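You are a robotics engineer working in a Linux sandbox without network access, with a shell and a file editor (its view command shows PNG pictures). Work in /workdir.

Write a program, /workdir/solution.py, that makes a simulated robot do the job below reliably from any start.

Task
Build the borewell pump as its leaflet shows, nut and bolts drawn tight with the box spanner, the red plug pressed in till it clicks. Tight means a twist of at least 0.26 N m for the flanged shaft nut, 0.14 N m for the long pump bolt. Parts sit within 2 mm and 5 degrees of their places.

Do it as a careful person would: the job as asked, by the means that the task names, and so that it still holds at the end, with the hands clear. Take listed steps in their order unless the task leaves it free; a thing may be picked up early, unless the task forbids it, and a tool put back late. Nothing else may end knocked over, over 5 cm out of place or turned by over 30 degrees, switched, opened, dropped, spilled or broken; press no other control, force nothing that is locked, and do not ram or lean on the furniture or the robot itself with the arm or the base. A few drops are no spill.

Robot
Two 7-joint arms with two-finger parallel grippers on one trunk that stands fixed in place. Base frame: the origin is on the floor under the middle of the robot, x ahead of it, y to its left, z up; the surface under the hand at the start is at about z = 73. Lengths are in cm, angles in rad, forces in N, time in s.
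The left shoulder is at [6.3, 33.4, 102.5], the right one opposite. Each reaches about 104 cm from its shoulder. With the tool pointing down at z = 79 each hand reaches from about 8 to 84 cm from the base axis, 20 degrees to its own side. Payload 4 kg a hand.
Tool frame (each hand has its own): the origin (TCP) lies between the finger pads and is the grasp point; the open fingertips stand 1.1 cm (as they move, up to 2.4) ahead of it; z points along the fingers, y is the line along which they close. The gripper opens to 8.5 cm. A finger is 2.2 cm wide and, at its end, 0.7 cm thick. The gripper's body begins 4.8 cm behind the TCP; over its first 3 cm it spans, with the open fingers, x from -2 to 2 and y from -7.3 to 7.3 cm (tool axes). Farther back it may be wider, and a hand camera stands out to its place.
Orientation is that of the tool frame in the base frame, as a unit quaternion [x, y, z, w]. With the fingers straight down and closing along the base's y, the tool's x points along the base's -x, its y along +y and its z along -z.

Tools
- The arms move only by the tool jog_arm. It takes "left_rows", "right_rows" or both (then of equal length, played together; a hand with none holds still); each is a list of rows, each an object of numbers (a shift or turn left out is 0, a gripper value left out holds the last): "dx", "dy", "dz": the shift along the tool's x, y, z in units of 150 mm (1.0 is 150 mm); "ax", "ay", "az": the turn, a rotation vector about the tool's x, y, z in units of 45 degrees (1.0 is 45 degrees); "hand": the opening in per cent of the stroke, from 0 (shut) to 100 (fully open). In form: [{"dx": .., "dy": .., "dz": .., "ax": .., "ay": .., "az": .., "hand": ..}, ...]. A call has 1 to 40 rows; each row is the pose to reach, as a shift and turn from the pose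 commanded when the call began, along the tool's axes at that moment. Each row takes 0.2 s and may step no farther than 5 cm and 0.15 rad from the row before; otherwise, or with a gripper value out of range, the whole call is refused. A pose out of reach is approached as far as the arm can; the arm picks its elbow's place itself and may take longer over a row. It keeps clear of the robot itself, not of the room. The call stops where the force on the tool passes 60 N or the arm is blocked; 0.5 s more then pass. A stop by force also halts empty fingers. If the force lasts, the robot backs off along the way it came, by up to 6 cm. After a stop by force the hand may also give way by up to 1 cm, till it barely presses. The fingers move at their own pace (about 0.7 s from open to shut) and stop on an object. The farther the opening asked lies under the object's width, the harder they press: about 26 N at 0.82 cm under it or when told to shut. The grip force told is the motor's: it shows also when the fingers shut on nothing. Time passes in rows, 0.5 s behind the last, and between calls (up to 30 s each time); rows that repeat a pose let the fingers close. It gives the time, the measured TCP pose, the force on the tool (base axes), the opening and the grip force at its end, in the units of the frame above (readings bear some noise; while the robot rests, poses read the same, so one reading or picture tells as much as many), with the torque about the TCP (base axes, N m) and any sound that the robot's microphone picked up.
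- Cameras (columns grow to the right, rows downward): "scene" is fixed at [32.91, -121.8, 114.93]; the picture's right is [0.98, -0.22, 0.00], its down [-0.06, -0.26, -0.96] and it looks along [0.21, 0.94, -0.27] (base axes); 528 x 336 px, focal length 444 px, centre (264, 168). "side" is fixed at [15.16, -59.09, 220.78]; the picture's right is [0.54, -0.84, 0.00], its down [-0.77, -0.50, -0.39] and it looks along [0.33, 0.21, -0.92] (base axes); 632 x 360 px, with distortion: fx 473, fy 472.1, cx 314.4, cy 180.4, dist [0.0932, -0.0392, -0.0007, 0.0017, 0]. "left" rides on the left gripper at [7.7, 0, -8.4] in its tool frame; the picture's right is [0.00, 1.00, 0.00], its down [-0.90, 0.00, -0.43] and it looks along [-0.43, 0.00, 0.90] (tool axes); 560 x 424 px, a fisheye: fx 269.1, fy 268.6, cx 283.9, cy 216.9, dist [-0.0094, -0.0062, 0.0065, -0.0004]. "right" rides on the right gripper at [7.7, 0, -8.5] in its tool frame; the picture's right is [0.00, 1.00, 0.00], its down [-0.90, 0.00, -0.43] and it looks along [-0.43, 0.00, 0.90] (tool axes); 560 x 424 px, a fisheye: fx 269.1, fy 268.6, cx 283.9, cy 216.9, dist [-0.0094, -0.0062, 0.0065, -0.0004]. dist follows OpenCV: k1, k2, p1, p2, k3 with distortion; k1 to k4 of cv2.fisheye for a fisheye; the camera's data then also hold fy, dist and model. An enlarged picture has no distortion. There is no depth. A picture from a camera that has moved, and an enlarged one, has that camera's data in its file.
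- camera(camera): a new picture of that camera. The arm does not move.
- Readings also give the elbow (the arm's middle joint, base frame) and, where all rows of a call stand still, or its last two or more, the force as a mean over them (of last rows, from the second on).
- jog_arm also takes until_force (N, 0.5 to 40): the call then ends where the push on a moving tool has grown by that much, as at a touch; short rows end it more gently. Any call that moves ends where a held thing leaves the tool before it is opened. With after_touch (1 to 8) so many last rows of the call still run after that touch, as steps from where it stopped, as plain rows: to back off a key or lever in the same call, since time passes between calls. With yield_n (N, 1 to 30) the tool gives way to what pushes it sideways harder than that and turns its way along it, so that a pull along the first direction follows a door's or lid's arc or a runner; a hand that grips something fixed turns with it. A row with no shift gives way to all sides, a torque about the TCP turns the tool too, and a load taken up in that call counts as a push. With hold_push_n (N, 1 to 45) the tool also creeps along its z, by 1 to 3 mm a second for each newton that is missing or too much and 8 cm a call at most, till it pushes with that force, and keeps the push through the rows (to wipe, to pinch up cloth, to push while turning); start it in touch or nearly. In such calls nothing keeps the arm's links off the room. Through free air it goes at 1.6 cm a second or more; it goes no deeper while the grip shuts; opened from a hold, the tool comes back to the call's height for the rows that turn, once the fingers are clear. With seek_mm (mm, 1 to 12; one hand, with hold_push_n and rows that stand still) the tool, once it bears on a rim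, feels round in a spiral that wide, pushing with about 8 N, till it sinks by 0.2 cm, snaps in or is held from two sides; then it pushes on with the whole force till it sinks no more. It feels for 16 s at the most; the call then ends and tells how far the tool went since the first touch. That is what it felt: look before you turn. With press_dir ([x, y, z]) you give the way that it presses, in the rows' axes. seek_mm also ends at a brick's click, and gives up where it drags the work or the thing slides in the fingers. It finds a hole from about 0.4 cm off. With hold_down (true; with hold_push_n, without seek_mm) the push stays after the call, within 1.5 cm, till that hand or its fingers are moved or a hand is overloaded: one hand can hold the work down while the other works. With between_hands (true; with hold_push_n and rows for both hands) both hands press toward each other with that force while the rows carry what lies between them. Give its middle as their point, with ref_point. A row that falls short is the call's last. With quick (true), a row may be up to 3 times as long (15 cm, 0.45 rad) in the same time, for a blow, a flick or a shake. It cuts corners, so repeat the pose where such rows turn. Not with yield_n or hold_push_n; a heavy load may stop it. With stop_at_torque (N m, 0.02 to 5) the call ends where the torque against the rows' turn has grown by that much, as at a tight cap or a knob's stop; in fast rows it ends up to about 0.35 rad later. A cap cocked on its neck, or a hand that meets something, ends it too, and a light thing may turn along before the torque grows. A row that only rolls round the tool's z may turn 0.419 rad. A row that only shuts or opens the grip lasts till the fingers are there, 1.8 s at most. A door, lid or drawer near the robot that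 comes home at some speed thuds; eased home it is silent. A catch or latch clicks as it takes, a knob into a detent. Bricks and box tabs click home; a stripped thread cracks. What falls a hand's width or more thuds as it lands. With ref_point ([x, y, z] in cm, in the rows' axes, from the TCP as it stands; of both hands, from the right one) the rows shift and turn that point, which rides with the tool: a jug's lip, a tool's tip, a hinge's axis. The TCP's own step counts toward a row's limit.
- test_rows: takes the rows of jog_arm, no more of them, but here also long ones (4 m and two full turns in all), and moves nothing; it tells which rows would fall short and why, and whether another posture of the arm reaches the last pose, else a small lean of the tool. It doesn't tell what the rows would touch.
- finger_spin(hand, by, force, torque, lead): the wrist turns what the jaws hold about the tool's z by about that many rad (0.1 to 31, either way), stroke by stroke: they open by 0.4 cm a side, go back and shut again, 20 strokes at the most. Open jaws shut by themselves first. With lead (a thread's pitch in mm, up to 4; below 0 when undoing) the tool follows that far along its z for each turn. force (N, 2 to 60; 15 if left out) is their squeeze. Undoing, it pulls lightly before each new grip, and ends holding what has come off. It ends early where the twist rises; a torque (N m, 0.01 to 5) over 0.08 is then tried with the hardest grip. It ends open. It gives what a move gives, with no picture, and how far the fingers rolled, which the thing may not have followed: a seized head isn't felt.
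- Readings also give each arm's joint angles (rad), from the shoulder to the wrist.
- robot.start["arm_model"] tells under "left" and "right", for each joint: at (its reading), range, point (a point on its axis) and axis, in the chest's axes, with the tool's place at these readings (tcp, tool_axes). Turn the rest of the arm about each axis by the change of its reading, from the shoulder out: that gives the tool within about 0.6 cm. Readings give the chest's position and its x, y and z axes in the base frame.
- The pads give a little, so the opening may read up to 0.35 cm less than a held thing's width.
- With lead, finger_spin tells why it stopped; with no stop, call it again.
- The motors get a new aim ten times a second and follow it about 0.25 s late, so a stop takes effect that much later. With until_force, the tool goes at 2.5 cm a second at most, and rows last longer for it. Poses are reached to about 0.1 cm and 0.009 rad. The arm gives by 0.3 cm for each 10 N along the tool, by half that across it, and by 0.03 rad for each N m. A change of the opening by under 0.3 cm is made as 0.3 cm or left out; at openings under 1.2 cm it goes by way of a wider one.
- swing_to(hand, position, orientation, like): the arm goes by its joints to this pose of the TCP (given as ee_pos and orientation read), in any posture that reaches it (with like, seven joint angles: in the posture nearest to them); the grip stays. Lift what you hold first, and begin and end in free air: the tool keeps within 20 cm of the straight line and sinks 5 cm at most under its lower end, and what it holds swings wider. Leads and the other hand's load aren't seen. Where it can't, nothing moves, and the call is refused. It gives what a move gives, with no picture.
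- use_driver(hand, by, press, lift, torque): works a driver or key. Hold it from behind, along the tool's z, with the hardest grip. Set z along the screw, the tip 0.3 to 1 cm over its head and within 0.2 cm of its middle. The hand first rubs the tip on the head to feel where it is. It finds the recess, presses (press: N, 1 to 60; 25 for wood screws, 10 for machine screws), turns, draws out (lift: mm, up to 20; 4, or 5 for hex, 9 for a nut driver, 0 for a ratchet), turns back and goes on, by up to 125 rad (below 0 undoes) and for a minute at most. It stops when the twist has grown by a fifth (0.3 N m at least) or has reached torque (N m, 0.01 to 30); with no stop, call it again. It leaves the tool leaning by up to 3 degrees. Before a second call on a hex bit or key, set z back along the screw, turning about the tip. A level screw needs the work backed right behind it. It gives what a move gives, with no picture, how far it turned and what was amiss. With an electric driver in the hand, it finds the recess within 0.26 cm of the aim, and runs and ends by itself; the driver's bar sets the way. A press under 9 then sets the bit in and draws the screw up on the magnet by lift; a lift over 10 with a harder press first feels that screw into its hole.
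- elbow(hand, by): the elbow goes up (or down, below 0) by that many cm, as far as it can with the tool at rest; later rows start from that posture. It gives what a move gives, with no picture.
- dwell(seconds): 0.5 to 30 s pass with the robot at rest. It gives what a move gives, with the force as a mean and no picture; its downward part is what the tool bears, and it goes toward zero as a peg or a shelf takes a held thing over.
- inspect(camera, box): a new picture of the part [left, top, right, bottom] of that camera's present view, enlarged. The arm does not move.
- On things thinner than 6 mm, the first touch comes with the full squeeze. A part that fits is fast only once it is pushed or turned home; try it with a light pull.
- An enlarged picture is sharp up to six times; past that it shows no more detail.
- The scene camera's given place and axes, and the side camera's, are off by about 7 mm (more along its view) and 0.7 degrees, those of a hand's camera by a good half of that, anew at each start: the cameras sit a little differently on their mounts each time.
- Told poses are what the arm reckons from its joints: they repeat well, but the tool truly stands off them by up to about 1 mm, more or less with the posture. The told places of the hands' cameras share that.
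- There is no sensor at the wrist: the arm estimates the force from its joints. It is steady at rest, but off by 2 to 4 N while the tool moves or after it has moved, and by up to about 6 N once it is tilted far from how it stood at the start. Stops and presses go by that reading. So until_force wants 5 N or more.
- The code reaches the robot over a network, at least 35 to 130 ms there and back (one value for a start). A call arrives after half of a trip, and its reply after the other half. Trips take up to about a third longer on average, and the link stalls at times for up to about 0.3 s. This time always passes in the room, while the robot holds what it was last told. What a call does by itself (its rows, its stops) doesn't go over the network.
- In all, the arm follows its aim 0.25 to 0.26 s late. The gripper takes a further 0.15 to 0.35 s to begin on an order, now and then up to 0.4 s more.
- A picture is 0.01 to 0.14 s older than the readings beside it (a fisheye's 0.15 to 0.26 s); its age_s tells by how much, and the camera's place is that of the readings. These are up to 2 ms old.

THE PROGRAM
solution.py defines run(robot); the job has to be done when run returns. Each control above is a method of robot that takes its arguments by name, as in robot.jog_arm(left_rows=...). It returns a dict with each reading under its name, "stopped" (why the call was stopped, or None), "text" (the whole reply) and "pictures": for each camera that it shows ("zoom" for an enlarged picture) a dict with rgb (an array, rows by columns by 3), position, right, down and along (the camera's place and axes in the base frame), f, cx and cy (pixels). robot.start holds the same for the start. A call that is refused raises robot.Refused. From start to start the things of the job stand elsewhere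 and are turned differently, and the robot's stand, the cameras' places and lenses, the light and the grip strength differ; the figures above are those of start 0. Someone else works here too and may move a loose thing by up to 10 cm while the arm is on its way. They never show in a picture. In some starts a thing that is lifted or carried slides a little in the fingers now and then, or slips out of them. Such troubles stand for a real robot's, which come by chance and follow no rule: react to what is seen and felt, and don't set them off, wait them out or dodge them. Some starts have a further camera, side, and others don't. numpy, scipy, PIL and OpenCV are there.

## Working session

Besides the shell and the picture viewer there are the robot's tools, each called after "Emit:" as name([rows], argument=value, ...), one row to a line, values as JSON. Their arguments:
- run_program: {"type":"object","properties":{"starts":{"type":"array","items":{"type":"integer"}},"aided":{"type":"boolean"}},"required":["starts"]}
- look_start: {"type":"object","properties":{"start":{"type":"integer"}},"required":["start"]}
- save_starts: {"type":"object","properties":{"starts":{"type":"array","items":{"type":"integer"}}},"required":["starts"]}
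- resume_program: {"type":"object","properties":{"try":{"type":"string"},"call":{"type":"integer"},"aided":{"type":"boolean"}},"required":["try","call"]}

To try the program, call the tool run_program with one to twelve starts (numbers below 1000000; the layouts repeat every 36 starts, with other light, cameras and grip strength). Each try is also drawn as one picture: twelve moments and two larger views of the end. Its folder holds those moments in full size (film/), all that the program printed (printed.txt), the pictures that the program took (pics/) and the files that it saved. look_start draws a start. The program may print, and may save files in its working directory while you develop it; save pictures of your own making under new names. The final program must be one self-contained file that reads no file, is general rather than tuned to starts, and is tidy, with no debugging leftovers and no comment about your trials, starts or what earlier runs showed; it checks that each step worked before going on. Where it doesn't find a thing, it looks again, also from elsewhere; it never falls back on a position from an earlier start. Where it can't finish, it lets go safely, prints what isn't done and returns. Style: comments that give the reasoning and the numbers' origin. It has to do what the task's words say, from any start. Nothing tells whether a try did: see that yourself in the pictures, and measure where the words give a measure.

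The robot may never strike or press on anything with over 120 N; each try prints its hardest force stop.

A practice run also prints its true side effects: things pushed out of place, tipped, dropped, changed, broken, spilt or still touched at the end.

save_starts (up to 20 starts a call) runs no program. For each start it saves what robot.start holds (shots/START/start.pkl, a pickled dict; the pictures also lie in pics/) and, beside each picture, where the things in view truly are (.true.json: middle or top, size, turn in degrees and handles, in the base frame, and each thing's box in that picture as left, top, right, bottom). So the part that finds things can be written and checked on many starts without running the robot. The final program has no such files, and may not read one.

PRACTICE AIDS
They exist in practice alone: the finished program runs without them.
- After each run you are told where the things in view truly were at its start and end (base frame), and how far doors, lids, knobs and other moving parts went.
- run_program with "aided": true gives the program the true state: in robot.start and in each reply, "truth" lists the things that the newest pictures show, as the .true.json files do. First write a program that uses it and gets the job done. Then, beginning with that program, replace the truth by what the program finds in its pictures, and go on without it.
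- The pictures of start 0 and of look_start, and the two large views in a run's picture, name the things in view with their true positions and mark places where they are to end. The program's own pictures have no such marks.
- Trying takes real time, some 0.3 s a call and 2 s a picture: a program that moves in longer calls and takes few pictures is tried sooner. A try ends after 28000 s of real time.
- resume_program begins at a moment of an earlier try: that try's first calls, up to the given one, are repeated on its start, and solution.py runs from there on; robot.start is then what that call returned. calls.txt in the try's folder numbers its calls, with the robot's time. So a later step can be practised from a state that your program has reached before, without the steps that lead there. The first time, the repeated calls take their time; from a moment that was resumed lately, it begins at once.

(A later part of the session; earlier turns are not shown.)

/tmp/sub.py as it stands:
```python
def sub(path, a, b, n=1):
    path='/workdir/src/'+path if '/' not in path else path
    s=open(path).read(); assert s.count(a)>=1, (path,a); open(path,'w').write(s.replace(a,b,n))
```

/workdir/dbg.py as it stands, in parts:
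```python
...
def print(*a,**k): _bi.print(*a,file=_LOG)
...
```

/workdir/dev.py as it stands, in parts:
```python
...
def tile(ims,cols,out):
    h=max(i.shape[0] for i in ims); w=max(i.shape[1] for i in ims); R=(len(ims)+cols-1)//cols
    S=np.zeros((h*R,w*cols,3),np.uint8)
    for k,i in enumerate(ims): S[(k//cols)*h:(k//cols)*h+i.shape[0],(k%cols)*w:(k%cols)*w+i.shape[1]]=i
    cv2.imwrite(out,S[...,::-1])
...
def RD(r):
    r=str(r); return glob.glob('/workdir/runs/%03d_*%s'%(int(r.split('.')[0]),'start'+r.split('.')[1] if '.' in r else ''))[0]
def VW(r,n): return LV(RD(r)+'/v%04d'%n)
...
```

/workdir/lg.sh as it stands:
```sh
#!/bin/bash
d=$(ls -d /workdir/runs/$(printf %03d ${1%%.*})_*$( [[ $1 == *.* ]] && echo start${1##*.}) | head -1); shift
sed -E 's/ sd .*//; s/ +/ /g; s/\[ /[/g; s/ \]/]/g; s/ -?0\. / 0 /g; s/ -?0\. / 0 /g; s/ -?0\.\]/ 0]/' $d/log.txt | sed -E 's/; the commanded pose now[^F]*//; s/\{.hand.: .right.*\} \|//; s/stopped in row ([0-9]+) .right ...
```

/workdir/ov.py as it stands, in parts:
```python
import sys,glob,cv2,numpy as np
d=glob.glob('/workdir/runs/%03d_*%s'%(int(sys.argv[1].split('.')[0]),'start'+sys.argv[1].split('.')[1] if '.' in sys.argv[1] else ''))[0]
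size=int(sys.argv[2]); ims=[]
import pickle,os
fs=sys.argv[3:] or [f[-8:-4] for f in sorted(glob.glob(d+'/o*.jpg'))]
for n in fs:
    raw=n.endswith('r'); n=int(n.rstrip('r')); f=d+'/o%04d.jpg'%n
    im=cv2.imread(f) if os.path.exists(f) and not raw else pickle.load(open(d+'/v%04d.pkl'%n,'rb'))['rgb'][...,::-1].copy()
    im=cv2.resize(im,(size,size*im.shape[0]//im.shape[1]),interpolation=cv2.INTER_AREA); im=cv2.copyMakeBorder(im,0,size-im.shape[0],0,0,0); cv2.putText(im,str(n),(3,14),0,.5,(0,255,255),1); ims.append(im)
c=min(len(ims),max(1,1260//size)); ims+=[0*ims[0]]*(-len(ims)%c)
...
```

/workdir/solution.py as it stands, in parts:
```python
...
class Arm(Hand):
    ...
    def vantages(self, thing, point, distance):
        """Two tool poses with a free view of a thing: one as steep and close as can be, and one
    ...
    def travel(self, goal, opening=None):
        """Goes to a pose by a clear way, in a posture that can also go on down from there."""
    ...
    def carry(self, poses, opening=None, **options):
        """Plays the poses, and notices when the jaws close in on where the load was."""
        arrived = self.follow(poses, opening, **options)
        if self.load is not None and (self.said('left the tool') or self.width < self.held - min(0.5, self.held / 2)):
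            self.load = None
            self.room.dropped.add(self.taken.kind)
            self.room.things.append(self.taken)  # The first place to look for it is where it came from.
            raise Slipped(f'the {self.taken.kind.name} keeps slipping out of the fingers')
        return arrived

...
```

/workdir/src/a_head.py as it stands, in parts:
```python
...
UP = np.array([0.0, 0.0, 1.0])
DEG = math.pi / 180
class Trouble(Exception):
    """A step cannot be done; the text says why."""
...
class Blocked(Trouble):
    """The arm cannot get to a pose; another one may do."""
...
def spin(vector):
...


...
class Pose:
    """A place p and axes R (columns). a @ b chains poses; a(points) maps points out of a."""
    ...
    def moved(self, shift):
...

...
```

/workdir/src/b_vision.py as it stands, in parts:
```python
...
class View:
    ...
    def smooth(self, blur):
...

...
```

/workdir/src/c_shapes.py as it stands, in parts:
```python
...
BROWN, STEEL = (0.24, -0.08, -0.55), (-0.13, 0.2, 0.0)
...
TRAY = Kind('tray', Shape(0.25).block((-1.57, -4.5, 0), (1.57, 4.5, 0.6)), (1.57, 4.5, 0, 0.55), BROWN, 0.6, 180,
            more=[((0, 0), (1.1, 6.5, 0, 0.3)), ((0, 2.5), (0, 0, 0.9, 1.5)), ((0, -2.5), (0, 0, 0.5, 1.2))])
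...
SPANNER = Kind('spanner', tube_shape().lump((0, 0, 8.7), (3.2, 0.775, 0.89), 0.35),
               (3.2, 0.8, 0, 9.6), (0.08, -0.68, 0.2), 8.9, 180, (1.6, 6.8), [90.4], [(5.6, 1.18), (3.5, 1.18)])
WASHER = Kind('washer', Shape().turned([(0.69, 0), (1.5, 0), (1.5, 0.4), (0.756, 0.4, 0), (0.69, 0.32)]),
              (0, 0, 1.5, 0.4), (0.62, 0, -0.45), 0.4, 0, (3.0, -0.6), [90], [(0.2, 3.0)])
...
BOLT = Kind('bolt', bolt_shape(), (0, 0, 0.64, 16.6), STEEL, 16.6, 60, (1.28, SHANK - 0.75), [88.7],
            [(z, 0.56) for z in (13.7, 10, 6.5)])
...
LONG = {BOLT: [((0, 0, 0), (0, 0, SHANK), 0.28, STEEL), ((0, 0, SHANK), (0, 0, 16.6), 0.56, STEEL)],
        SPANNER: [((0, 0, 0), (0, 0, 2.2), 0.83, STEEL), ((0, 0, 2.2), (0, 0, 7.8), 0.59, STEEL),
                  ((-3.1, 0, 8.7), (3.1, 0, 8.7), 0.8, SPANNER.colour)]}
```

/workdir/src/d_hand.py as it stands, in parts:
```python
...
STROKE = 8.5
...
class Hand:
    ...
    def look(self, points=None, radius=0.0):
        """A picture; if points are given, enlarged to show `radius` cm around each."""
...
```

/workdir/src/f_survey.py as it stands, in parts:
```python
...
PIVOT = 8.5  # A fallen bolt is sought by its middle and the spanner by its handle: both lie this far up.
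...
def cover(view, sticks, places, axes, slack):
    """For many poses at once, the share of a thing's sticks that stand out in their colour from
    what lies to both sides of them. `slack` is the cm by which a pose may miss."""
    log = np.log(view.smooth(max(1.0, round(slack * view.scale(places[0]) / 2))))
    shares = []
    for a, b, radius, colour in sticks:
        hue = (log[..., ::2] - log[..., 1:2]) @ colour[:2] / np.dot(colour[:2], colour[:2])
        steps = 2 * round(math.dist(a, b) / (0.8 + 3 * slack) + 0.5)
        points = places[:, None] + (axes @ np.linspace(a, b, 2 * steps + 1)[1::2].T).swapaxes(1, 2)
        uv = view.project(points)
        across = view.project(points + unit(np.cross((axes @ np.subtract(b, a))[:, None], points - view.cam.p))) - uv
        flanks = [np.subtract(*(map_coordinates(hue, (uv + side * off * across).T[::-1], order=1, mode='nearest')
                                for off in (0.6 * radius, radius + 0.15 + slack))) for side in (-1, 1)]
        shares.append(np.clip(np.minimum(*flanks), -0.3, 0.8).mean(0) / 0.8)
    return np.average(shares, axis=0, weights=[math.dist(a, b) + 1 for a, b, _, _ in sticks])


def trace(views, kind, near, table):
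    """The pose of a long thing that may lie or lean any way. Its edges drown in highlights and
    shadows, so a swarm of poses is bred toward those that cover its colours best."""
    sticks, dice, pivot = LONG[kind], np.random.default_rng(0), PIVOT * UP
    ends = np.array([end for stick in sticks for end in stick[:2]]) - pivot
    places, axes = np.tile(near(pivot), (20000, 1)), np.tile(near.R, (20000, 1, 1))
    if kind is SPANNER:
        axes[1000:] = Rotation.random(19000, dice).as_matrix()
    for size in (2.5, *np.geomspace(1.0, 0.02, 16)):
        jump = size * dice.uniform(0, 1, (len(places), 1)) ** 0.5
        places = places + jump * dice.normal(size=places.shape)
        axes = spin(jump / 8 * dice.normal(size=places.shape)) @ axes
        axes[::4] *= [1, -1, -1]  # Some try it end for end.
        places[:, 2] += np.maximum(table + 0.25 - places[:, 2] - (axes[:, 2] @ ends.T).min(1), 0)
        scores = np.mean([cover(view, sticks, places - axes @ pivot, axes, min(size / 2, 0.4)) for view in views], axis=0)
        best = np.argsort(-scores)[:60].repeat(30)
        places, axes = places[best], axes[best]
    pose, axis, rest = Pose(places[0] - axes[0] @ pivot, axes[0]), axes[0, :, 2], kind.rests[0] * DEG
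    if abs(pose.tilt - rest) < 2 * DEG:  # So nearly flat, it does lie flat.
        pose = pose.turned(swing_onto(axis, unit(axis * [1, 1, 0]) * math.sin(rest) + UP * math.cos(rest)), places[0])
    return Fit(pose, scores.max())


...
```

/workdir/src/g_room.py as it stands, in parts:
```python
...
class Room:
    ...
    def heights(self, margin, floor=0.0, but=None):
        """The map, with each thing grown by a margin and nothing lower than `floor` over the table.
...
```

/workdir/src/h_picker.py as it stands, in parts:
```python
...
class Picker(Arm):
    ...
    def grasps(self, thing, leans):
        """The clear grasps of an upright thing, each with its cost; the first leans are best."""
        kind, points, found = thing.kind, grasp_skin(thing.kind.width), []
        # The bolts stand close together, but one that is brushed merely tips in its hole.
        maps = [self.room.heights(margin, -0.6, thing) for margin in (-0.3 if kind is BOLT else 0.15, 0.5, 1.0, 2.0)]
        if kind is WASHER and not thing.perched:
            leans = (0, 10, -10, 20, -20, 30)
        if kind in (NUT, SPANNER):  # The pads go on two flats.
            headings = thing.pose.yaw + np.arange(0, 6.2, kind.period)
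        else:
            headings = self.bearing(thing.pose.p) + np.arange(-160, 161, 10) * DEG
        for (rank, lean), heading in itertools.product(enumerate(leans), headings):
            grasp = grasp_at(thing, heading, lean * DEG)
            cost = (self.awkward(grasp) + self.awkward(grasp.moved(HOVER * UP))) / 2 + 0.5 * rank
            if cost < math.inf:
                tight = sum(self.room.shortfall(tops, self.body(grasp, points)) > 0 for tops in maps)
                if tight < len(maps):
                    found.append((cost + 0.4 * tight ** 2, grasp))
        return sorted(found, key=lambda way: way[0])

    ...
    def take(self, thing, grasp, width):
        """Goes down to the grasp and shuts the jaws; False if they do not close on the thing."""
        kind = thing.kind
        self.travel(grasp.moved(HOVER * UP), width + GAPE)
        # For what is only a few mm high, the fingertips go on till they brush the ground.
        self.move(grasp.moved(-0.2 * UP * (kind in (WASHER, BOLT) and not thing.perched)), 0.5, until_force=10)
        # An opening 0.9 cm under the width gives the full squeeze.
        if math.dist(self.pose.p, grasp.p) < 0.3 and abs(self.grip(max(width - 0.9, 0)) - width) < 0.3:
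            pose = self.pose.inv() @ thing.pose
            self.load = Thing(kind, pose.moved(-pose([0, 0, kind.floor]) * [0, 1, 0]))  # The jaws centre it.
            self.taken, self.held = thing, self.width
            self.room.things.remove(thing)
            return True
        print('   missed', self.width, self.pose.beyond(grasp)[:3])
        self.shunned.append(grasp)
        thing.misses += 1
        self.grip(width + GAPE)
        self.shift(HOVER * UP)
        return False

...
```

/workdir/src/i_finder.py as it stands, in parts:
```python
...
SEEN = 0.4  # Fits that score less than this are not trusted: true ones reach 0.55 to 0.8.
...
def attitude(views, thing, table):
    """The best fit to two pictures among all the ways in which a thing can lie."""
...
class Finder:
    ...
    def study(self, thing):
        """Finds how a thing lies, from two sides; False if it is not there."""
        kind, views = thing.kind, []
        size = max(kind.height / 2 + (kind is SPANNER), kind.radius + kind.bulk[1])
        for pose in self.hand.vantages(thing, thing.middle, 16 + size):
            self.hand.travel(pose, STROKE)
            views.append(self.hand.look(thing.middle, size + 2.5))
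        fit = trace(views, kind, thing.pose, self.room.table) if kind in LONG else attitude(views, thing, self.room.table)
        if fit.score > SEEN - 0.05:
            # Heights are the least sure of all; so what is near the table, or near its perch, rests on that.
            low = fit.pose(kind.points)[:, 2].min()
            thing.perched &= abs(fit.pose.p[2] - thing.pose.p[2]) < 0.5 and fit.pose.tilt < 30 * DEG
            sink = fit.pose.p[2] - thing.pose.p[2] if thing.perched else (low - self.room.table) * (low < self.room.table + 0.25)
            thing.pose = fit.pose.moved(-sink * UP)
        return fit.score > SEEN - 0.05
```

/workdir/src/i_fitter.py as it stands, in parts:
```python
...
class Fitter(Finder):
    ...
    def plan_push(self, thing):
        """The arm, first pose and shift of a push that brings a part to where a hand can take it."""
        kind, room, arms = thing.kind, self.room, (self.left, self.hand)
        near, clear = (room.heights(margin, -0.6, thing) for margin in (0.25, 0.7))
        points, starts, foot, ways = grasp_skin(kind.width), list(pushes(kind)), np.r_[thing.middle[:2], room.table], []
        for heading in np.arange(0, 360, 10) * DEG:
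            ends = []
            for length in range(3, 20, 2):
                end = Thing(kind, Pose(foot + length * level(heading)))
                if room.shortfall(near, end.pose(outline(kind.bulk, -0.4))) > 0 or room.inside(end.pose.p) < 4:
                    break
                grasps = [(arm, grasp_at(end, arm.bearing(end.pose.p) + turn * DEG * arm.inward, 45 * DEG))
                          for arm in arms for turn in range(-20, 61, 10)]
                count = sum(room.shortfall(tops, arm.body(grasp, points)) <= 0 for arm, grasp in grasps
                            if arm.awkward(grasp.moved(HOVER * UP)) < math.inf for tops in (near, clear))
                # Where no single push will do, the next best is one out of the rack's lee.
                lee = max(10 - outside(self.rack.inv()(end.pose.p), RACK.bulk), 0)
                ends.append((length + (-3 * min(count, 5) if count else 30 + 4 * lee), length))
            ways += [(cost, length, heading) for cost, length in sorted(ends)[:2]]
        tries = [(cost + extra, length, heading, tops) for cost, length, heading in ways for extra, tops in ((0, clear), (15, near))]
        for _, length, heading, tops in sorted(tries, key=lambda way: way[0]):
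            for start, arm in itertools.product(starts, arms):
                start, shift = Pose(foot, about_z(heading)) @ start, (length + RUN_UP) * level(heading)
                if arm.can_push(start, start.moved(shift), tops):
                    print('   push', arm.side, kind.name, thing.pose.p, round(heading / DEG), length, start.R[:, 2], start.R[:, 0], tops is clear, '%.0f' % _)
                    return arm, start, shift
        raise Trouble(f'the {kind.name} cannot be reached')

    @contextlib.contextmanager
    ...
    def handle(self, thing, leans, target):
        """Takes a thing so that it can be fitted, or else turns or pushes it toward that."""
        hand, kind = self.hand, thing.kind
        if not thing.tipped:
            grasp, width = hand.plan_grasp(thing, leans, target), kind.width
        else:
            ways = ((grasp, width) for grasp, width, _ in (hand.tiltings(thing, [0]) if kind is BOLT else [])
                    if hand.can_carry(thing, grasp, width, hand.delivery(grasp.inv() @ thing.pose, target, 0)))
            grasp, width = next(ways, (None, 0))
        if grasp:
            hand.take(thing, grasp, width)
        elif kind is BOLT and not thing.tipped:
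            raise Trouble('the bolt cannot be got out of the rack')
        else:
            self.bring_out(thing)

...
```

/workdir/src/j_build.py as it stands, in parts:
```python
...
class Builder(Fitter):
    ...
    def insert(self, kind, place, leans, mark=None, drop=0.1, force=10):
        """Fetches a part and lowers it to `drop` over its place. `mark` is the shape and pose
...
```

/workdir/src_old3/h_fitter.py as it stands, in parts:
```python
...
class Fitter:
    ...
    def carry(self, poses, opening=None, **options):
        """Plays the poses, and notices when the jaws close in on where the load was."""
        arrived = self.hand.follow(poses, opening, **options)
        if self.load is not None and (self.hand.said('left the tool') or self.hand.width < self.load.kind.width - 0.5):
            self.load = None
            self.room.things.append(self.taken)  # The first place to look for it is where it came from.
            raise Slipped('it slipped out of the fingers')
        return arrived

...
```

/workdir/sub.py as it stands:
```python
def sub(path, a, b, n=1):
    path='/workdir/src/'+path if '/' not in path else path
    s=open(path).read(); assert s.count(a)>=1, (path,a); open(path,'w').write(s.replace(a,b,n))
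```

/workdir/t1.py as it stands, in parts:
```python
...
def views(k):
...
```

```bash
cd /workdir && for s in 14 18; do echo "=== $s"; W=170 ./lg.sh 58.$s 'TOUCH|GOT|DROP|FAILED|missed|trace|turn |push|study .*tilt|SLIP' 60; done; cat dev.py | head -80
```

```text
=== 14
 #724,728 study nut 0.21 tilt 60 mid [21.07 1.59 75.5] low 1.39
 #760,765 study nut 0.16 tilt 117 mid [18.27 -51.57 75.01] low 1.30
 plan nut cost 0.1 lean 0 turn 66
 #801,805 study nut 0.21 tilt 63 mid [18.71 6.84 75.7] low 1.60
 #837,844 study nut 0.22 tilt 113 mid [21.67 -32.81 75.79] low 2.04
FAILED nut the nut could not be found and taken
 plan spanner cost 4.5 lean -25 turn 169
 plan spanner cost 5.9 lean -25 turn 166
GOT spanner 0 calls 8 held 1.58
DROP spanner [-2.535 -2.654 5.293]
 plan spanner cost 4.5 lean -25 turn 169
 #914,918 trace spanner 0.32 tilt 9 mid [77.05 -15.93 79.08] low 1.17 axis [-0.09 -0.14 0.99]
 #950,954 trace spanner 0.46 tilt 86 mid [63.76 -20.46 74.63] low 0.44 axis [-0.24 0.97 0.07]
 turn right spanner tilt 86 -> 0 lean -35 -> 51 head 104 turn 60 at [55.227 -15.622] drop 0.0
 missed 1.66 [0. 0 0]
 #964,968 trace spanner 0.51 tilt 83 mid [64.32 -20.35 75.] low -0.18 axis [-0.17 0.98 0.12]
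 turn right spanner tilt 83 -> 0 lean 45 -> -38 head -80 turn 90 at [55.227 -15.622] drop 0.0
 missed 0.0 [0. 0 0]
 #978,982 trace spanner 0.56 tilt 82 mid [64.71 -20.32 75.15] low -0.13 axis [-0.18 0.97 0.15]
 turn right spanner tilt 82 -> 0 lean -30 -> 52 head 100 turn 60 at [55.227 -15.622] drop 0.0
 missed 0.0 [0. 0 0]
 #1025,1029 trace spanner 0.25 tilt 49 mid [17.77 -65.45 79.69] low 2.88 axis [0.34 0.68 0.65]
 plan spanner cost 4.5 lean -25 turn 169
 #1093,1097 trace spanner 0.30 tilt 9 mid [77.03 -15.98 79.43] low 1.52 axis [-0.08 -0.14 0.99]
 #1129,1140 trace spanner 0.52 tilt 90 mid [64.67 -20.01 73.91] low -0.02 axis [-0.28 0.96 -0.01]
 turn right spanner tilt 90 -> 0 lean 55 -> -35 head -74 turn 90 at [55.227 -15.622] drop 0.0
 plan spanner cost 2.2 lean -20 turn -2
 plan spanner cost 2.2 lean -20 turn -1
GOT spanner 1 calls 269 held 1.58
DROP spanner [-2.295 -2.445 5.288]
 plan spanner cost 4.5 lean -25 turn 169
 #1188,1192 trace spanner 0.32 tilt 7 mid [77.08 -15.73 78.46] low 0.55 axis [-0.05 -0.12 0.99]
 #1224,1228 trace spanner 0.57 tilt 73 mid [70.07 -19.92 75.44] low 0.19 axis [-0.94 -0.17 0.29]
 turn right spanner tilt 73 -> 0 lean 45 -> -28 head 10 turn 90 at [55.227 -15.622] drop 0.0
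 missed 2.74 [-0.06 -0.009 0.947]
 #1237,1241 trace spanner 0.57 tilt 72 mid [70.05 -19.94 75.32] low 0.04 axis [-0.94 -0.17 0.3]
 turn right spanner tilt 72 -> 0 lean -20 -> 52 head 190 turn 60 at [55.227 -15.622] drop 0.0
 missed 1.58 [0. 0 0]
 #1251,1255 trace spanner 0.57 tilt 72 mid [70.09 -20. 75.41] low 0.14 axis [-0.94 -0.18 0.3]
 turn right spanner tilt 72 -> 0 lean 45 -> -27 head 11 turn 90 at [55.227 -15.622] drop 0.0
 missed 2.74 [0.062 -0.031 1.048]
 plan spanner cost 4.5 lean -25 turn 169
 #1329,1333 trace spanner 0.33 tilt 11 mid [76.97 -16.07 79.33] low 1.42 axis [-0.1 -0.16 0.98]
 #1365,1369 trace spanner 0.22 tilt 68 mid [18.94 -62.32 78.35] low 2.71 axis [0.33 0.86 0.38]
 #1429,1438 trace spanner 0.27 tilt 19 mid [18.6 -50.27 77.83] low -0.02 axis [0.28 0.17 0.95]
 #1498,1502 trace spanner 0.57 tilt 72 mid [70.11 -19.96 75.42] low 0.09 axis [-0.93 -0.18 0.31]
 turn right spanner tilt 72 -> 0 lean -45 -> 27 head 191 turn 90 at [55.227 -15.622] drop 0.0
 missed 2.84 [0.021 -0.053 0.978]
 #1522,1526 trace spanner 0.56 tilt 72 mid [70.11 -19.97 75.39] low 0.10 axis [-0.93 -0.19 0.3]
 turn right spanner tilt 72 -> 0 lean -20 -> 52 head 191 turn 60 at [55.227 -15.622] drop 0.0
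 plan spanner cost 1.1 lean -20 turn 59
 plan spanner cost 1.2 lean -20 turn 59
GOT spanner 2 calls 363 held 1.58
 plan bolt cost 2.2 lean -25 turn 120
 plan bolt cost 3.9 lean -19 turn 140
GOT bolt 0 calls 8 held 1.30
DROP bolt [-2.018 -1.935 4.949]
 plan bolt cost 2.2 lean -25 turn 120
 #1595,1599 trace bolt 0.59 tilt 6 mid [76.82 -5.48 82.32] low 1.06 axis [-0.01 -0.11 0.99]
FAILED bolt the bolt cannot be got out of the rack
=== 18
 plan nut cost 5.1 lean -1 turn -24
GOT nut 0 calls 16 held 1.01
DROP nut [-0.185 -1.358 5.384]
 plan nut cost 4.0 lean 0 turn 36
 #326,330 study nut 0.22 tilt 118 mid [63.93 -10.3 74.9] low 1.22
 plan nut cost 0.5 lean 0 turn 60
 #366,370 study nut 0.03 tilt 116 mid [24.9 -54.37 75.51] low 1.84
 #402,406 study nut 0.43 tilt 117 mid [63.48 -18.26 73.6] low -0.07
 #410,414 study impeller 0.70 tilt 1 mid [54.01 -8.58 73.88] low -0.13
 turn right impeller tilt 1 -> 0 lean 21 -> 20 head 87 turn 90 at [41.142 -6.161] drop 0.0
 #427,431 study nut 0.47 tilt 117 mid [63.46 -18.25 73.61] low -0.06
 #435,439 study impeller 0.73 tilt 1 mid [67.47 -22.44 73.9] low -0.11
 turn right impeller tilt 1 -> 0 lean 21 -> 20 head 70 turn 90 at [39.895 6.584] drop 0.0
 #458,462 study nut 0.45 tilt 116 mid [63.47 -18.26 73.52] low -0.15
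 #466,470 study sleeve 0.61 tilt 1 mid [71.58 -16.74 73.52] low -0.08
 turn right sleeve tilt 1 -> 0 lean 20 -> 20 head 74 turn 90 at [49.802 -40.891] drop 0.0
 #483,487 study nut 0.46 tilt 117 mid [63.46 -18.27 73.57] low -0.10
 push left nut [63.515 -18.706 73.898] 0 3 [0. -0.545 -0.839] [0. 0.839 -0.545] False 3
 #505,509 study nut 0.45 tilt 117 mid [65.17 -18.64 73.53] low -0.13
 turn right nut tilt 117 -> 15 lean -45 -> 57 head 119 turn 60 at [41.923 -39.501] drop 1.5
 plan nut cost 0.6 lean -13 turn 90
 #526,530 study nut 0.57 tilt 0 mid [41.79 -39.75 73.44] low -0.06
 plan nut cost 0.5 lean -0 turn 40
GOT nut 1 calls 216 held 1.01
DROP nut [-0.831 -4.393 5.48]
 plan nut cost 4.0 lean 0 turn 36
 #551,555 study nut 0.19 tilt 176 mid [63.95 -11.28 73.39] low -0.14
 plan nut cost 3.7 lean 0 turn 56
 #595,599 study nut 0.37 tilt 115 mid [61.98 -14.1 73.63] low -0.06
 turn right nut tilt 115 -> 115 lean 10 -> 10 head 74 turn 60 at [53.207 -10.455] drop 0.0
 #612,616 study nut 0.46 tilt 116 mid [53.3 -10.45 73.56] low -0.12
 turn right nut tilt 116 -> 116 lean 10 -> 10 head 88 turn 30 at [49.612 -12.208] drop 0.0
 #629,633 study nut 0.37 tilt 116 mid [49.8 -12.24 73.58] low -0.10
 turn right nut tilt 116 -> 30 lean 50 -> -36 head 53 turn 30 at [53.207 -10.455] drop 0.9
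 plan nut cost 0.3 lean 23 turn 64
 #671,675 study nut 0.52 tilt 1 mid [53.66 -9.6 73.42] low -0.09
 plan nut cost 0.0 lean -1 turn 57
GOT nut 2 calls 136 held 1.01
 plan spanner cost 5.1 lean -30 turn 156
 plan spanner cost 5.2 lean -30 turn 157
GOT spanner 0 calls 8 held 1.58
DROP spanner [-1.051 -0.2 5.562]
 plan spanner cost 5.1 lean -30 turn 156
 #708,712 trace spanner 0.17 tilt 171 mid [74.09 -5.7 87.91] low 9.75 axis [0.13 -0.07 -0.99]
 #744,755 trace spanner 0.29 tilt 108 mid [75.14 -4.18 75.04] low -0.08 axis [0.94 -0.13 -0.3]
 #794,798 trace spanner 0.51 tilt 106 mid [74.92 -5.62 76.01] low -0.37 axis [0.95 0.15 -0.27]
FAILED spanner the spanner cannot be reached
 plan bolt cost 2.0 lean -20 turn 150
 plan bolt cost 3.9 lean -19 turn 140
GOT bolt 0 calls 8 held 1.30
DROP bolt [-2.984 -4.375 5.511]
 plan bolt cost 2.0 lean -20 turn 150
 #828,832 trace bolt 0.33 tilt 151 mid [72.23 -8.44 82.01] low 1.54 axis [0.47 0.11 -0.87]
 plan bolt cost 0.3 lean -20 turn 140
 plan bolt cost 0.1 lean -20 turn 130
GOT bolt 1 calls 60 held 1.30
DROP bolt [-1.166 -3.041 5.941]
 plan bolt cost 0.1 lean -20 turn 130
 #899,903 trace bolt 0.36 tilt 150 mid [71.58 -8.65 83.13] low 2.75 axis [0.48 0.16 -0.86]
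FAILED bolt the bolt cannot be reached
import pickle, glob, json, sys, os, time
import numpy as np, cv2
np.set_printoptions(precision=3,suppress=True,linewidth=160)
for f in sorted(glob.glob('/workdir/src/*.py')): exec(compile(open(f).read(),f,'exec'))
def L(f): return pickle.load(open(f+'.pkl','rb'))
def overlay(view,shape,pose,gain=1.0,up=1,col=(0,255,0),im=None):
    if im is None:
        im=(255*(view.rgb/255.)**(1/gain)).astype(np.uint8)
        im=cv2.resize(im,None,fx=up,fy=up,interpolation=cv2.INTER_CUBIC)
    pts,_=view.edge_points(shape,pose)
    for u,v in (view.project(pose(pts))+0.5)*up-0.5:
        cv2.circle(im,(int(round(u*8)),int(round(v*8))),7,col,-1,cv2.LINE_AA,3)
    return im
def tile(ims,cols,out):
    h=max(i.shape[0] for i in ims); w=max(i.shape[1] for i in ims); R=(len(ims)+cols-1)//cols
    S=np.zeros((h*R,w*cols,3),np.uint8)
    for k,i in enumerate(ims): S[(k//cols)*h:(k//cols)*h+i.shape[0],(k%cols)*w:(k%cols)*w+i.shape[1]]=i
    cv2.imwrite(out,S[...,::-1])
def label(im,t): cv2.putText(im,t,(4,14),0,0.5,(255,255,0),1,cv2.LINE_AA); return im
def P6(x): return Pose(x[:3],spin(x[3:]))
def bundle(pics,build,D,poses,pose_of,pose_sig,fix0=None,fix_sig=(.4,.4,.4,.007,.007,.007),dsig=0.15,fixed=(),tool_sig=(.03,.0005),reach=(0.12,0.08,0.05,0.03,0.02,0.02),tools=None,verbose=True):
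    "dims D (dict), object poses (list), pose_of[view]; returns D,poses,fix,views"
    keys=[k for k in D if k not in fixed]; D=dict(D); D0=dict(D); fix=fix0 or Pose([0,0,0])
    nv=len(pics); err=[Pose([0,0,0]) for _ in pics]
    sig=np.r_[fix_sig,np.tile(pose_sig,len(poses)) if np.ndim(pose_sig)==1 else np.ravel(pose_sig),np.tile([tool_sig[0]]*3+[tool_sig[1]]*3,nv),[dsig]*len(keys)]
    tot=np.zeros(len(sig)); views=[View(p,None,*(tools[i] if tools else ())) for i,p in enumerate(pics)]
    def state(x):
        f=fix@P6(x[:6]); ps=[Pose(p.p+x[6+6*i:9+6*i],spin(x[9+6*i:12+6*i])@p.R) for i,p in enumerate(poses)]
        o=6+6*len(poses); es=[e@P6(x[o+6*i:o+6*i+6]) for i,e in enumerate(err)]
        d=dict(D); d.update({k:D[k]+x[o+6*nv+i] for i,k in enumerate(keys)})
        return f,ps,es,d
    for rc in reach:
        s=build(D); obs=[]
        for i,v in enumerate(views):
            v.cam=v.told@fix@err[i]; pose=poses[pose_of[i]]
            idx=np.nonzero(~s.hides(s.off,pose.inv()(v.cam.p))&v.shows(pose(s.pts)))[0]
            R=max(1.6,rc*v.scale(pose(s.pts[idx].mean(0))))
            uv,n=v.normals(pose,s.pts[idx],s.tan[idx]); m,w=v.match(uv,n,R,max(1.0,round(R/2.5)/2))
            obs.append((idx,uv+n*m[:,None],n,w,R/2.5))
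        def res(x,dims=False):
            f,ps,es,d=state(x); pts=build(d).pts if dims else s.pts
            if len(pts)!=len(s.pts): return None
            return np.concatenate([((v.project(ps[pose_of[i]](pts[o[0]]),v.told@f@es[i])-o[1])*o[2]).sum(1) for i,(v,o) in enumerate(zip(views,obs))])
        r0=res(tot*0); Jm=np.zeros((len(r0),len(sig)))
        for j in range(len(sig)):
            if sig[j]>0:
                for e in (1e-5,-1e-5):
                    x=np.zeros(len(sig)); x[j]=e; r=res(x,j>=len(sig)-len(keys))
                    if r is not None: Jm[:,j]=(r-r0)/e*sig[j]; break
        W=np.concatenate([o[3] for o in obs]); G=np.concatenate([np.full(len(o[3]),o[4]) for o in obs]); st=np.zeros(len(sig))
        for _ in range(5):
            w=W/(1+((r0+Jm@st)/G)**2)/G**2/10
            H=Jm.T@(Jm*w[:,None])+np.eye(len(sig))
            st=np.linalg.solve(H,-Jm.T@(w*r0)-tot)
        tot+=st; fix,poses,err,D=state(st*sig); left=r0+Jm@st
    sd=np.sqrt(np.diag(np.linalg.inv(H)))*sig
    for i,v in enumerate(views): v.cam=v.told@fix@err[i]
    if verbose:
        print('score %.2f'%(W*np.exp(-(left/1.6/G)**2)).mean(),'fix',fix.p,Rotation.from_matrix(fix.R).as_rotvec()/DEG,'sd',sd[:3],sd[3:6]/DEG)
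        print({k:round(D[k],3) for k in D}); print('  sd',{k:round(sd[len(sig)-len(keys)+i],3) for i,k in enumerate(keys) if sd[len(sig)-len(keys)+i]>0.015})
    return D,poses,fix,views,err
np.set_printoptions(legacy='1.25')
def rect(view,O,U,V,ur,vr,s=100,gain=1.0,step=0.5):
    u=np.arange(ur[0],ur[1],1/s); v=np.arange(vr[1],vr[0],-1/s)
    P=np.array(O,float)+u[None,:,None]*np.array(U,float)+v[:,None,None]*np.array(V,float)
    im=cv2.remap(view.rgb,view.project(P).astype(np.float32),None,cv2.INTER_CUBIC)
    if gain!=1: im=(255*(im/255.)**(1/gain)).astype(np.uint8)
    o=im.copy()
    for g in np.arange(np.ceil(ur[0]/step)*step,ur[1],step):
        x=int(round((g-ur[0])*s)); cv2.line(o,(x,0),(x,len(v)),(0,255,255),1)
    for g in np.arange(np.ceil(vr[0]/step)*step,vr[1],step):
        y=int(round((vr[1]-g)*s)); cv2.line(o,(0,y),(len(u),y),(0,255,255),1)
    im=cv2.addWeighted(im,0.75,o,0.25,0)
    for g in np.arange(np.ceil(ur[0]/step/2)*step*2,ur[1],step*2): cv2.putText(im,'%g'%g,(int((g-ur[0])*s)+2,10),0,0.35,(255,0,255),1)
    for g in np.arange(np.ceil(vr[0]/step/2)*step*2,vr[1],step*2): cv2.putText(im,'%g'%g,(2,int((vr[1]-g)*s)-2),0,0.35,(255,0,255),1)
    return im
def ray(view,uv):
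    x=(np.array(uv,float)-view.centre)/view.f
    return unit(view.cam.R@np.r_[x,1])
def tri(*obs):
```

```bash
cd /workdir && grep -H "^SLIP" runs/*/log.txt | sed 's#runs/##; s#/log.txt##; s/keeps slipping out of the fingers//; s/slipped out of the fingers//' | cut -c1-110 | tail -50; ls runs | wc -l; du -sh runs; df -h . | tail -1; W=200 ./lg.sh 58.3 . 400 | grep -A6 "DROP spanner" | head -12;  W=250 ./lg.sh 58.3 . 400 | grep -A4 "GOT washer 1" | head
```

```text
035_start7:SLIP valve body [-0.871  0.624  8.562]
037_start7:SLIP bolt [-0.603  0.096 24.132]
044_start7:SLIP bolt [ -9.789 -25.206  38.502]
045_start7:SLIP bolt [-0.05   0.253 23.272]
046_start0:SLIP impeller [ 5.456 -1.427  7.992]
050_start3:SLIP nut [  1.823 -23.009  18.86 ]
051_start6:SLIP valve body [2.827 0.314 8.546]
053_start1:SLIP valve body [-1.136  2.153  8.504]
054_start0:SLIP bowl [1.228 1.152 7.937]
055_start1:SLIP the bowl  [ 48.83 -43.11  80.84]
055_start1:SLIP the poppet  [62.31 -1.73 85.7 ]
055_start1:SLIP the head  [ 78.93 -55.19  86.79]
055_start1:SLIP the head  [ 79.08 -55.3   85.96]
055_start2:SLIP the impeller  [58.71 14.9  81.06]
057_start13:SLIP the washer  [ 61.5  -10.79  83.58]
057_start13:SLIP the nut  [ 61.58 -14.29  84.2 ]
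057_start13:SLIP the spanner  [69.46 -8.99 90.14]
057_start13:SLIP the bolt  [ 70.62  -1.56 100.48]
057_start13:SLIP the bolt  [69.34 -0.93 98.36]
057_start14:SLIP the washer  [ 66.33 -20.61  83.82]
057_start14:SLIP the nut  [ 66.5  -24.07  83.87]
057_start14:SLIP the spanner  [ 71.9  -23.11  90.18]
057_start17:SLIP the washer  [ 61.43 -10.63  82.98]
057_start17:SLIP the nut  [ 61.67 -14.19  83.82]
057_start3:SLIP the washer  [ 61.92 -14.13  83.05]
057_start3:SLIP the nut  [ 62.55 -16.41  83.58]
93
7.3G	runs
/dev/vda        252G  8.9G   73G  11% /
DROP spanner [-0.745 -1.361 5.348]
 plan spanner cost 4.2 lean -30 turn 165
 OFF [0.251 0.165 0.822 -0.005 -0.003 -0.004] [0.447 0.731 0.082 1.424 0.255 0.504 2.599] ['time_s: 1706.0', 'left_ee_pos: [42.38, 42.41, 112.52]'] ['chest position: [-0.01, 0.01, 102.48]', 'chest axe
 OFF [-0.22 -0.12 -0.82 0.004 0.004 0.001] [0.426 0.688 0.052 1.389 0.253 0.585 2.62] ['time_s: 1707.3', 'left_ee_pos: [42.4, 42.41, 112.51]'] ['chest position: [0.01, 0.01, 102.48]', 'chest axes: [[1
 OFF [0.241 0.055 0.812 -0.002 -0.009 -0.005] [0.452 0.73 0.093 1.433 0.248 0.49 2.602] ['time_s: 1709.3', 'left_ee_pos: [42.38, 42.41, 112.52]'] ['chest position: [-0.01, 0.01, 102.48]', 'chest axes:
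 OFF [-0.13 -0.04 -0.71 0.001 0.008 0.011] [0.424 0.688 0.052 1.389 0.244 0.583 2.635] ['time_s: 1710.7', 'left_ee_pos: [42.4, 42.42, 112.51]'] ['chest position: [0.01, 0.02, 102.48]', 'chest axes: [[
 OFF [0.101 0.045 0.812 -0.004 -0.011 -0.004] [0.447 0.726 0.08 1.438 0.272 0.49 2.583] ['time_s: 1712.7', 'left_ee_pos: [42.37, 42.42, 112.52]'] ['chest position: [-0.01, 0.01, 102.48]', 'chest axes:
GOT washer 1 calls 34 held 2.96
 #151 t289 jog_arm {} | STOP r1 the held thing left the tool; the commanded pose is now the measured one F [-0.5, 0.5, -0.4] T [-0.11, -0.05, 0.0] w 1.85
FAILED washer the washer keeps slipping out of the fingers
 wound [-1.57 0.77 -1.59 1.66 0.5 1.16 0.69]
 swung [-0.56 0.49 -0.07 1.27 -0.38 1.2 1.2] off 0.01
```

```bash
cd /workdir && cat ovs.sh; ./ovs.sh 330 "58.13 376 380 404 408" "58.18 794 798 899 903" && echo ok
```

```text
#!/bin/bash
# ovs.sh size "RUN calls" "RUN calls" ...
cd /workdir; z=$1; shift; i=0; for a in "$@"; do set -- $a; r=$1; shift; python3 ov.py $r $z $@ || exit; cp v/a.png /tmp/row$i.png; i=$((i+1)); done
python3 -c "
import cv2,numpy as np
R=[cv2.imread('/tmp/row%d.png'%k) for k in range($i)]; w=max(r.shape[1] for r in R)
cv2.imwrite('/workdir/v/a.png',np.vstack([cv2.copyMakeBorder(r,0,0,0,w-r.shape[1],0) for r in R]))"
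ok
```

View /workdir/v/a.png

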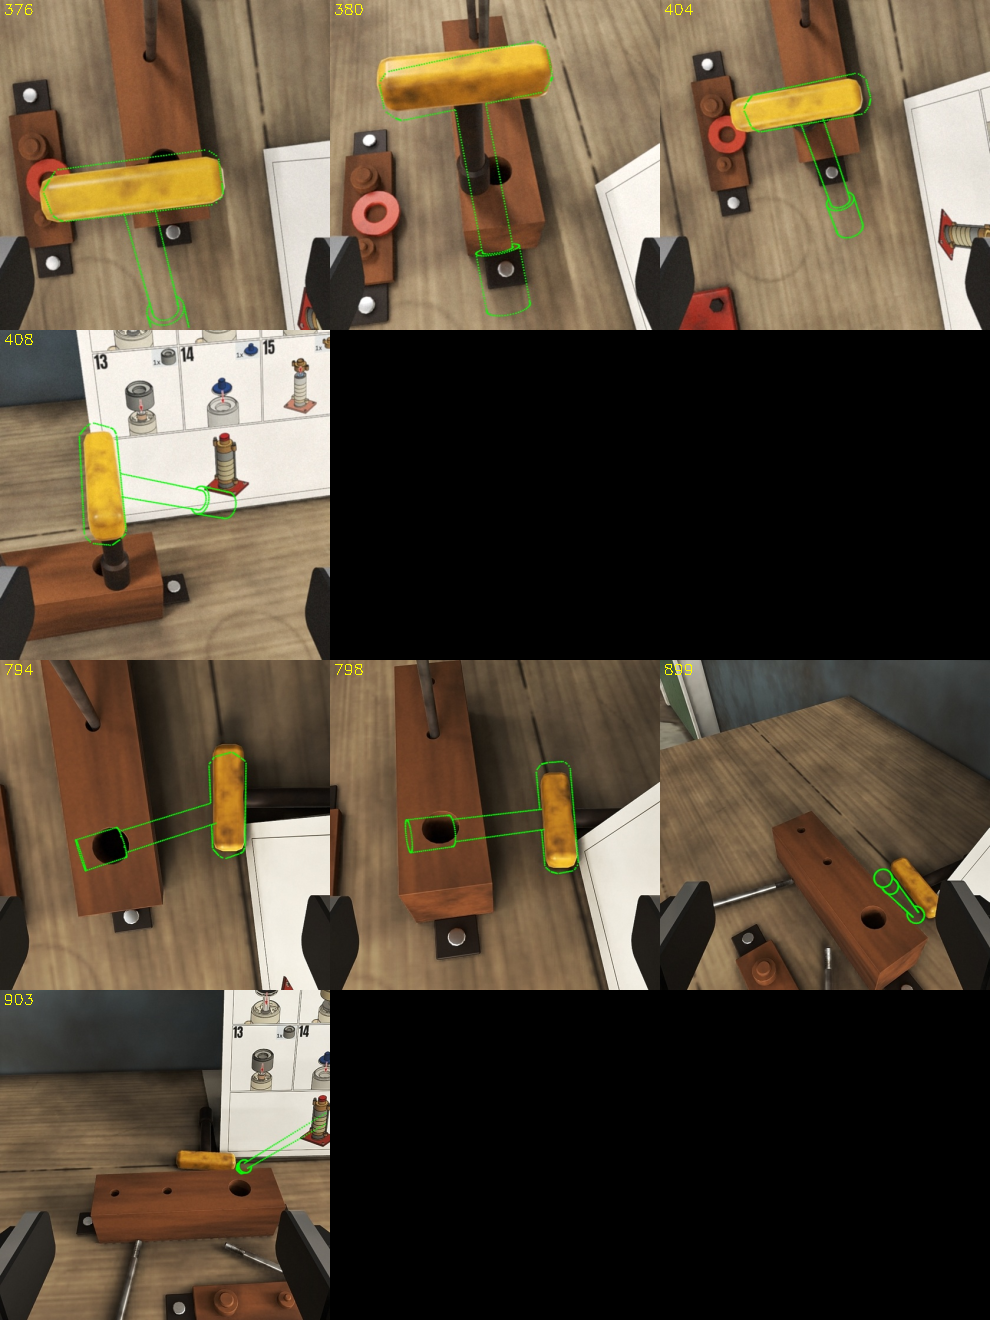

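```bash
cd /workdir && cp -r src src_old7 && cat t16.py && python3 - <<'E'
from sub import sub
sub('f_survey.py',"""        hue = (log[..., ::2] - log[..., 1:2]) @ colour[:2] / np.dot(colour[:2], colour[:2])
""","""        hue = (log[..., ::2] - log[..., 1:2]) @ colour[:2] / np.dot(colour[:2], colour[:2])
        hue = np.maximum(hue, np.median(hue) - 0.3)  # What hides a stick counts little more against it than bare wood.
""")
sub('i_finder.py',"""        kind, views = thing.kind, []
        size = max(kind.height / 2 + (kind is SPANNER), kind.radius + kind.bulk[1])
        for pose in self.hand.vantages(thing, thing.middle, 16 + size):
            self.hand.travel(pose, STROKE)
            views.append(self.hand.look(thing.middle, size + 2.5))
        fit = trace(views, kind, thing.pose, self.room.table) if kind in LONG else attitude(views, thing, self.room.table)
        if fit.score > SEEN - 0.05:
            # Heights are the least sure of all; so what is near the table, or near its perch, rests on that.
            low = fit.pose(kind.points)[:, 2].min()
            thing.perched &= abs(fit.pose.p[2] - thing.pose.p[2]) < 0.5 and fit.pose.tilt < 30 * DEG
            sink = fit.pose.p[2] - thing.pose.p[2] if thing.perched else (low - self.room.table) * (low < self.room.table + 0.25)
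            thing.pose = fit.pose.moved(-sink * UP)
        return fit.score > SEEN - 0.05
""","""        kind, table, views = thing.kind, self.room.table, []
        middle, size = (thing.pose(PIVOT * UP), PIVOT) if kind in LONG else (thing.middle, max(kind.height / 2, kind.radius + kind.bulk[1]))
        for pose in self.hand.vantages(thing, middle, 16 + size):
            self.hand.travel(pose, STROKE)
            views.append(self.hand.look(middle, size + 2.5))
        fit = trace(views, kind, thing.pose, table) if kind in LONG else attitude(views, thing, table)
        middle = fit.pose([0, 0, kind.height / 2])
        if fit.score < SEEN - 0.05 or any(math.dist(middle, twin.middle) < 1.5 for twin in self.room.things
                                          if twin.kind is kind and twin is not thing):
            return False
        # Heights are the least sure of all; so what is near its perch, the table or the tray's top rests on that.
        thing.perched &= abs(fit.pose.p[2] - thing.pose.p[2]) < 0.5 and fit.pose.tilt < 30 * DEG
        low = fit.pose(kind.points)[:, 2].min() - table
        sink = fit.pose.p[2] - thing.pose.p[2] if thing.perched else low if low < 0.25 else (low - TRAY.face) * (low < TRAY.face)
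        thing.pose = fit.pose.moved(-sink * UP)
        return True
""")
sub('i_fitter.py',"""        raise Trouble(f'the {kind.name} cannot be reached')
""","""        thing.misses += 1
        raise Blocked(f'the {kind.name} cannot be reached')
""")
sub('i_fitter.py',"""            raise Trouble('the bolt cannot be got out of the rack')
""","""            thing.misses += 1  # A bolt that stands can be neither turned nor pushed.
""")
sub('h_picker.py',"""        maps = [self.room.heights(margin, -0.6, thing) for margin in (-0.3 if kind is BOLT else 0.15, 0.5, 1.0, 2.0)]
        if kind is WASHER and not thing.perched:
            leans = (0, 10, -10, 20, -20, 30)
""","""        least = -0.3 if kind is BOLT else 0.15
        if kind is WASHER and not thing.perched:  # It may lie on the tray, which the fingertips then have to brush.
            leans, least = (0, 10, -10, 20, -20, 30), -0.1
        maps = [self.room.heights(margin, -0.6, thing) for margin in (least, 0.5, 1.0, 2.0)]
""")
sub('c_shapes.py',"[(5.6, 1.18), (3.5, 1.18)]","[(5.4, 1.18), (4.2, 1.18), (0.9, 1.67)]")
E
ls runs | grep -E "^05[678]"; ls runs/058*13/s0*.pkl | head -30 | tr '\n' ' '
```

```text
from dev import *
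import builtins
K={k.name:k for k in globals().values() if isinstance(k,Kind)}
ims=[]
for a in sys.argv[1:]:
    r,n=a.split(':'); name,p,R,per,table,ns=pickle.load(open(RD(r)+'/s%04d.pkl'%int(n),'rb')); V=[VW(r,k) for k in ns]
    th=Thing(K[name],Pose(p,R),True,per); t=time.time(); f=trace(V,th.kind,th.pose,table) if th.kind in LONG else attitude(V,th,table)
    print(a,'%.0fs %.2f tilt %.0f'%(time.time()-t,f.score,f.pose.tilt/DEG),f.pose([0,0,th.kind.height/2]))
    ims+=[cv2.resize(overlay(v,th.kind.shape,f.pose),(210,210),interpolation=cv2.INTER_AREA) for v in V]
tile(ims,6,'v/a.png')
056_start13
056_start14
056_start17
056_start3
056_start6
056_start7
057_start13
057_start14
057_start17
057_start3
058_start13
058_start14
058_start18
058_start3
runs/058_start13/s0102.pkl runs/058_start13/s0123.pkl runs/058_start13/s0131.pkl runs/058_start13/s0148.pkl runs/058_start13/s0156.pkl runs/058_start13/s0173.pkl runs/058_start13/s0192.pkl runs/058_start13/s0213.pkl runs/058_start13/s0253.pkl runs/058_start13/s0278.pkl runs/058_start13/s0314.pkl runs/058_start13/s0339.pkl runs/058_start13/s0376.pkl runs/058_start13/s0390.pkl runs/058_start13/s0404.pkl runs/058_start13/s0446.pkl runs/058_start13/s0454.pkl runs/058_start13/s0481.pkl runs/058_start13/s0489.pkl 
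```

```bash
cd /workdir && python3 t16.py 58.13:376 58.13:390 58.13:404 58.13:446 58.13:481 58.18:794 58.18:828 58.18:899 58.14:914 58.14:950 58.14:1224 58.14:1595
```

```text
58.13:376 3s 0.36 tilt 26 [71.167 -8.333 82.234]
58.13:390 3s 0.47 tilt 60 [ 71.173 -10.087  84.018]
58.13:404 3s 0.46 tilt 62 [ 71.306 -10.09   83.895]
58.13:446 3s 0.30 tilt 130 [70.547 -9.746 88.708]
58.13:481 3s 0.45 tilt 164 [65.076 -0.573 82.709]
58.18:794 3s 0.46 tilt 104 [74.848 -5.657 75.997]
58.18:828 3s 0.36 tilt 178 [71.783  4.466 81.538]
58.18:899 2s 0.28 tilt 150 [63.74   2.245 82.904]
58.14:914 3s 0.24 tilt 11 [ 77.251 -20.     78.165]
58.14:950 3s 0.45 tilt 86 [ 63.736 -20.467  74.619]
58.14:1224 3s 0.58 tilt 73 [ 70.07  -19.924  75.427]
58.14:1595 3s 0.48 tilt 11 [76.734 -4.619 81.639]
```

```bash
cd /workdir && python3 - <<'E'
from sub import sub
sub('f_survey.py',"""        axes[::4] *= [1, -1, -1]  # Some try it end for end.
""","""        # Some try it swung round the spanner's handle, which shows best; for a bolt that includes end for end.
        axes[::3] = axes[::3] @ spin(dice.integers(24, size=(len(axes[::3]), 1)) * [15 * DEG, 0, 0])
""")
E
python3 t16.py 58.13:376 58.13:390 58.13:404 58.13:446 58.13:481 58.18:794 58.18:828 58.18:899 58.14:914 58.14:950 58.14:1224 58.14:1595
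```

```text
58.13:376 3s 0.41 tilt 5 [70.832 -6.341 82.179]
58.13:390 3s 0.46 tilt 58 [ 71.143 -10.05   84.254]
58.13:404 3s 0.46 tilt 61 [ 71.307 -10.082  83.936]
58.13:446 3s 0.34 tilt 10 [72.165  2.669 81.115]
58.13:481 3s 0.33 tilt 11 [66.758  0.256 81.436]
58.18:794 3s 0.48 tilt 75 [74.462 -5.894 75.877]
58.18:828 3s 0.34 tilt 145 [64.191 -0.809 80.018]
58.18:899 2s 0.31 tilt 143 [64.645 -0.833 79.901]
58.14:914 3s 0.24 tilt 10 [ 76.899 -19.895  78.053]
58.14:950 3s 0.47 tilt 84 [ 63.83  -20.48   74.709]
58.14:1224 3s 0.58 tilt 73 [ 70.076 -19.933  75.427]
58.14:1595 3s 0.50 tilt 168 [76.773 -4.96  83.255]
```

```bash
cd /workdir && cat > /tmp/q.py <<'E'
import sys; sys.path.insert(0,'/workdir')
from dev import *
name,p,R,per,table,ns=pickle.load(open(RD('58.13')+'/s0404.pkl','rb')); V=[VW('58.13',k) for k in ns]
f=trace(V,SPANNER,Pose(p,R),table); h=f.pose(PIVOT*UP); print(h,f.pose.R[:,0])
ims=[]
for a in range(-90,91,10):
    P=f.pose@Pose(PIVOT*UP)@Pose([0,0,0],spin([a*DEG,0,0]))@Pose(-PIVOT*UP)
    print(a,'tilt %.0f'%(P.tilt/DEG),[[round(float(cover(v,[s],P.p[None],P.R[None],0.02)[0]),2) for s in LONG[SPANNER]] for v in V])
for v in V:
    log=np.log(v.smooth(1.0)); c=STEEL; hue=(log[...,::2]-log[...,1:2])@c[:2]/np.dot(c[:2],c[:2]); hue-=np.median(hue)
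    ims+=[cv2.resize(v.rgb,(330,330)),cv2.resize(np.uint8(np.clip(128+hue*100,0,255))[...,None].repeat(3,2),(330,330))]
tile(ims,4,'v/a.png')
E
python3 /tmp/q.py
```

```text
[70.966 -6.866 85.733] [ 0.963 -0.046  0.264]
-90 tilt 146 [[-0.07, -0.07, 0.38], [-0.16, -0.05, 0.96]]
-80 tilt 137 [[-0.05, -0.01, 0.57], [-0.0, -0.01, 0.97]]
-70 tilt 128 [[-0.04, -0.02, 0.71], [-0.14, -0.0, 0.97]]
-60 tilt 119 [[-0.06, -0.11, 0.78], [-0.07, -0.01, 0.98]]
-50 tilt 109 [[-0.04, -0.19, 0.82], [0.0, -0.06, 0.99]]
-40 tilt 99 [[-0.04, -0.2, 0.83], [-0.07, -0.0, 1.0]]
-30 tilt 90 [[-0.03, -0.15, 0.83], [-0.01, -0.06, 1.0]]
-20 tilt 80 [[0.01, -0.17, 0.84], [-0.19, -0.08, 1.0]]
-10 tilt 71 [[-0.07, -0.06, 0.85], [-0.0, -0.03, 1.0]]
0 tilt 61 [[0.04, 0.06, 0.85], [0.54, 0.02, 1.0]]
10 tilt 51 [[-0.03, 0.1, 0.84], [-0.02, -0.0, 1.0]]
20 tilt 42 [[0.07, -0.02, 0.8], [-0.2, -0.01, 1.0]]
30 tilt 33 [[0.23, -0.08, 0.73], [-0.29, -0.03, 0.97]]
40 tilt 25 [[-0.18, -0.06, 0.59], [-0.22, -0.09, 0.95]]
50 tilt 18 [[-0.0, -0.08, 0.39], [-0.17, -0.18, 0.92]]
60 tilt 15 [[-0.0, -0.13, 0.15], [-0.06, -0.22, 0.82]]
70 tilt 18 [[0.0, -0.0, -0.03], [-0.28, -0.07, 0.62]]
80 tilt 25 [[-0.0, -0.0, -0.09], [-0.06, -0.07, 0.38]]
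90 tilt 34 [[-0.0, -0.0, -0.05], [0.02, -0.06, 0.22]]
```

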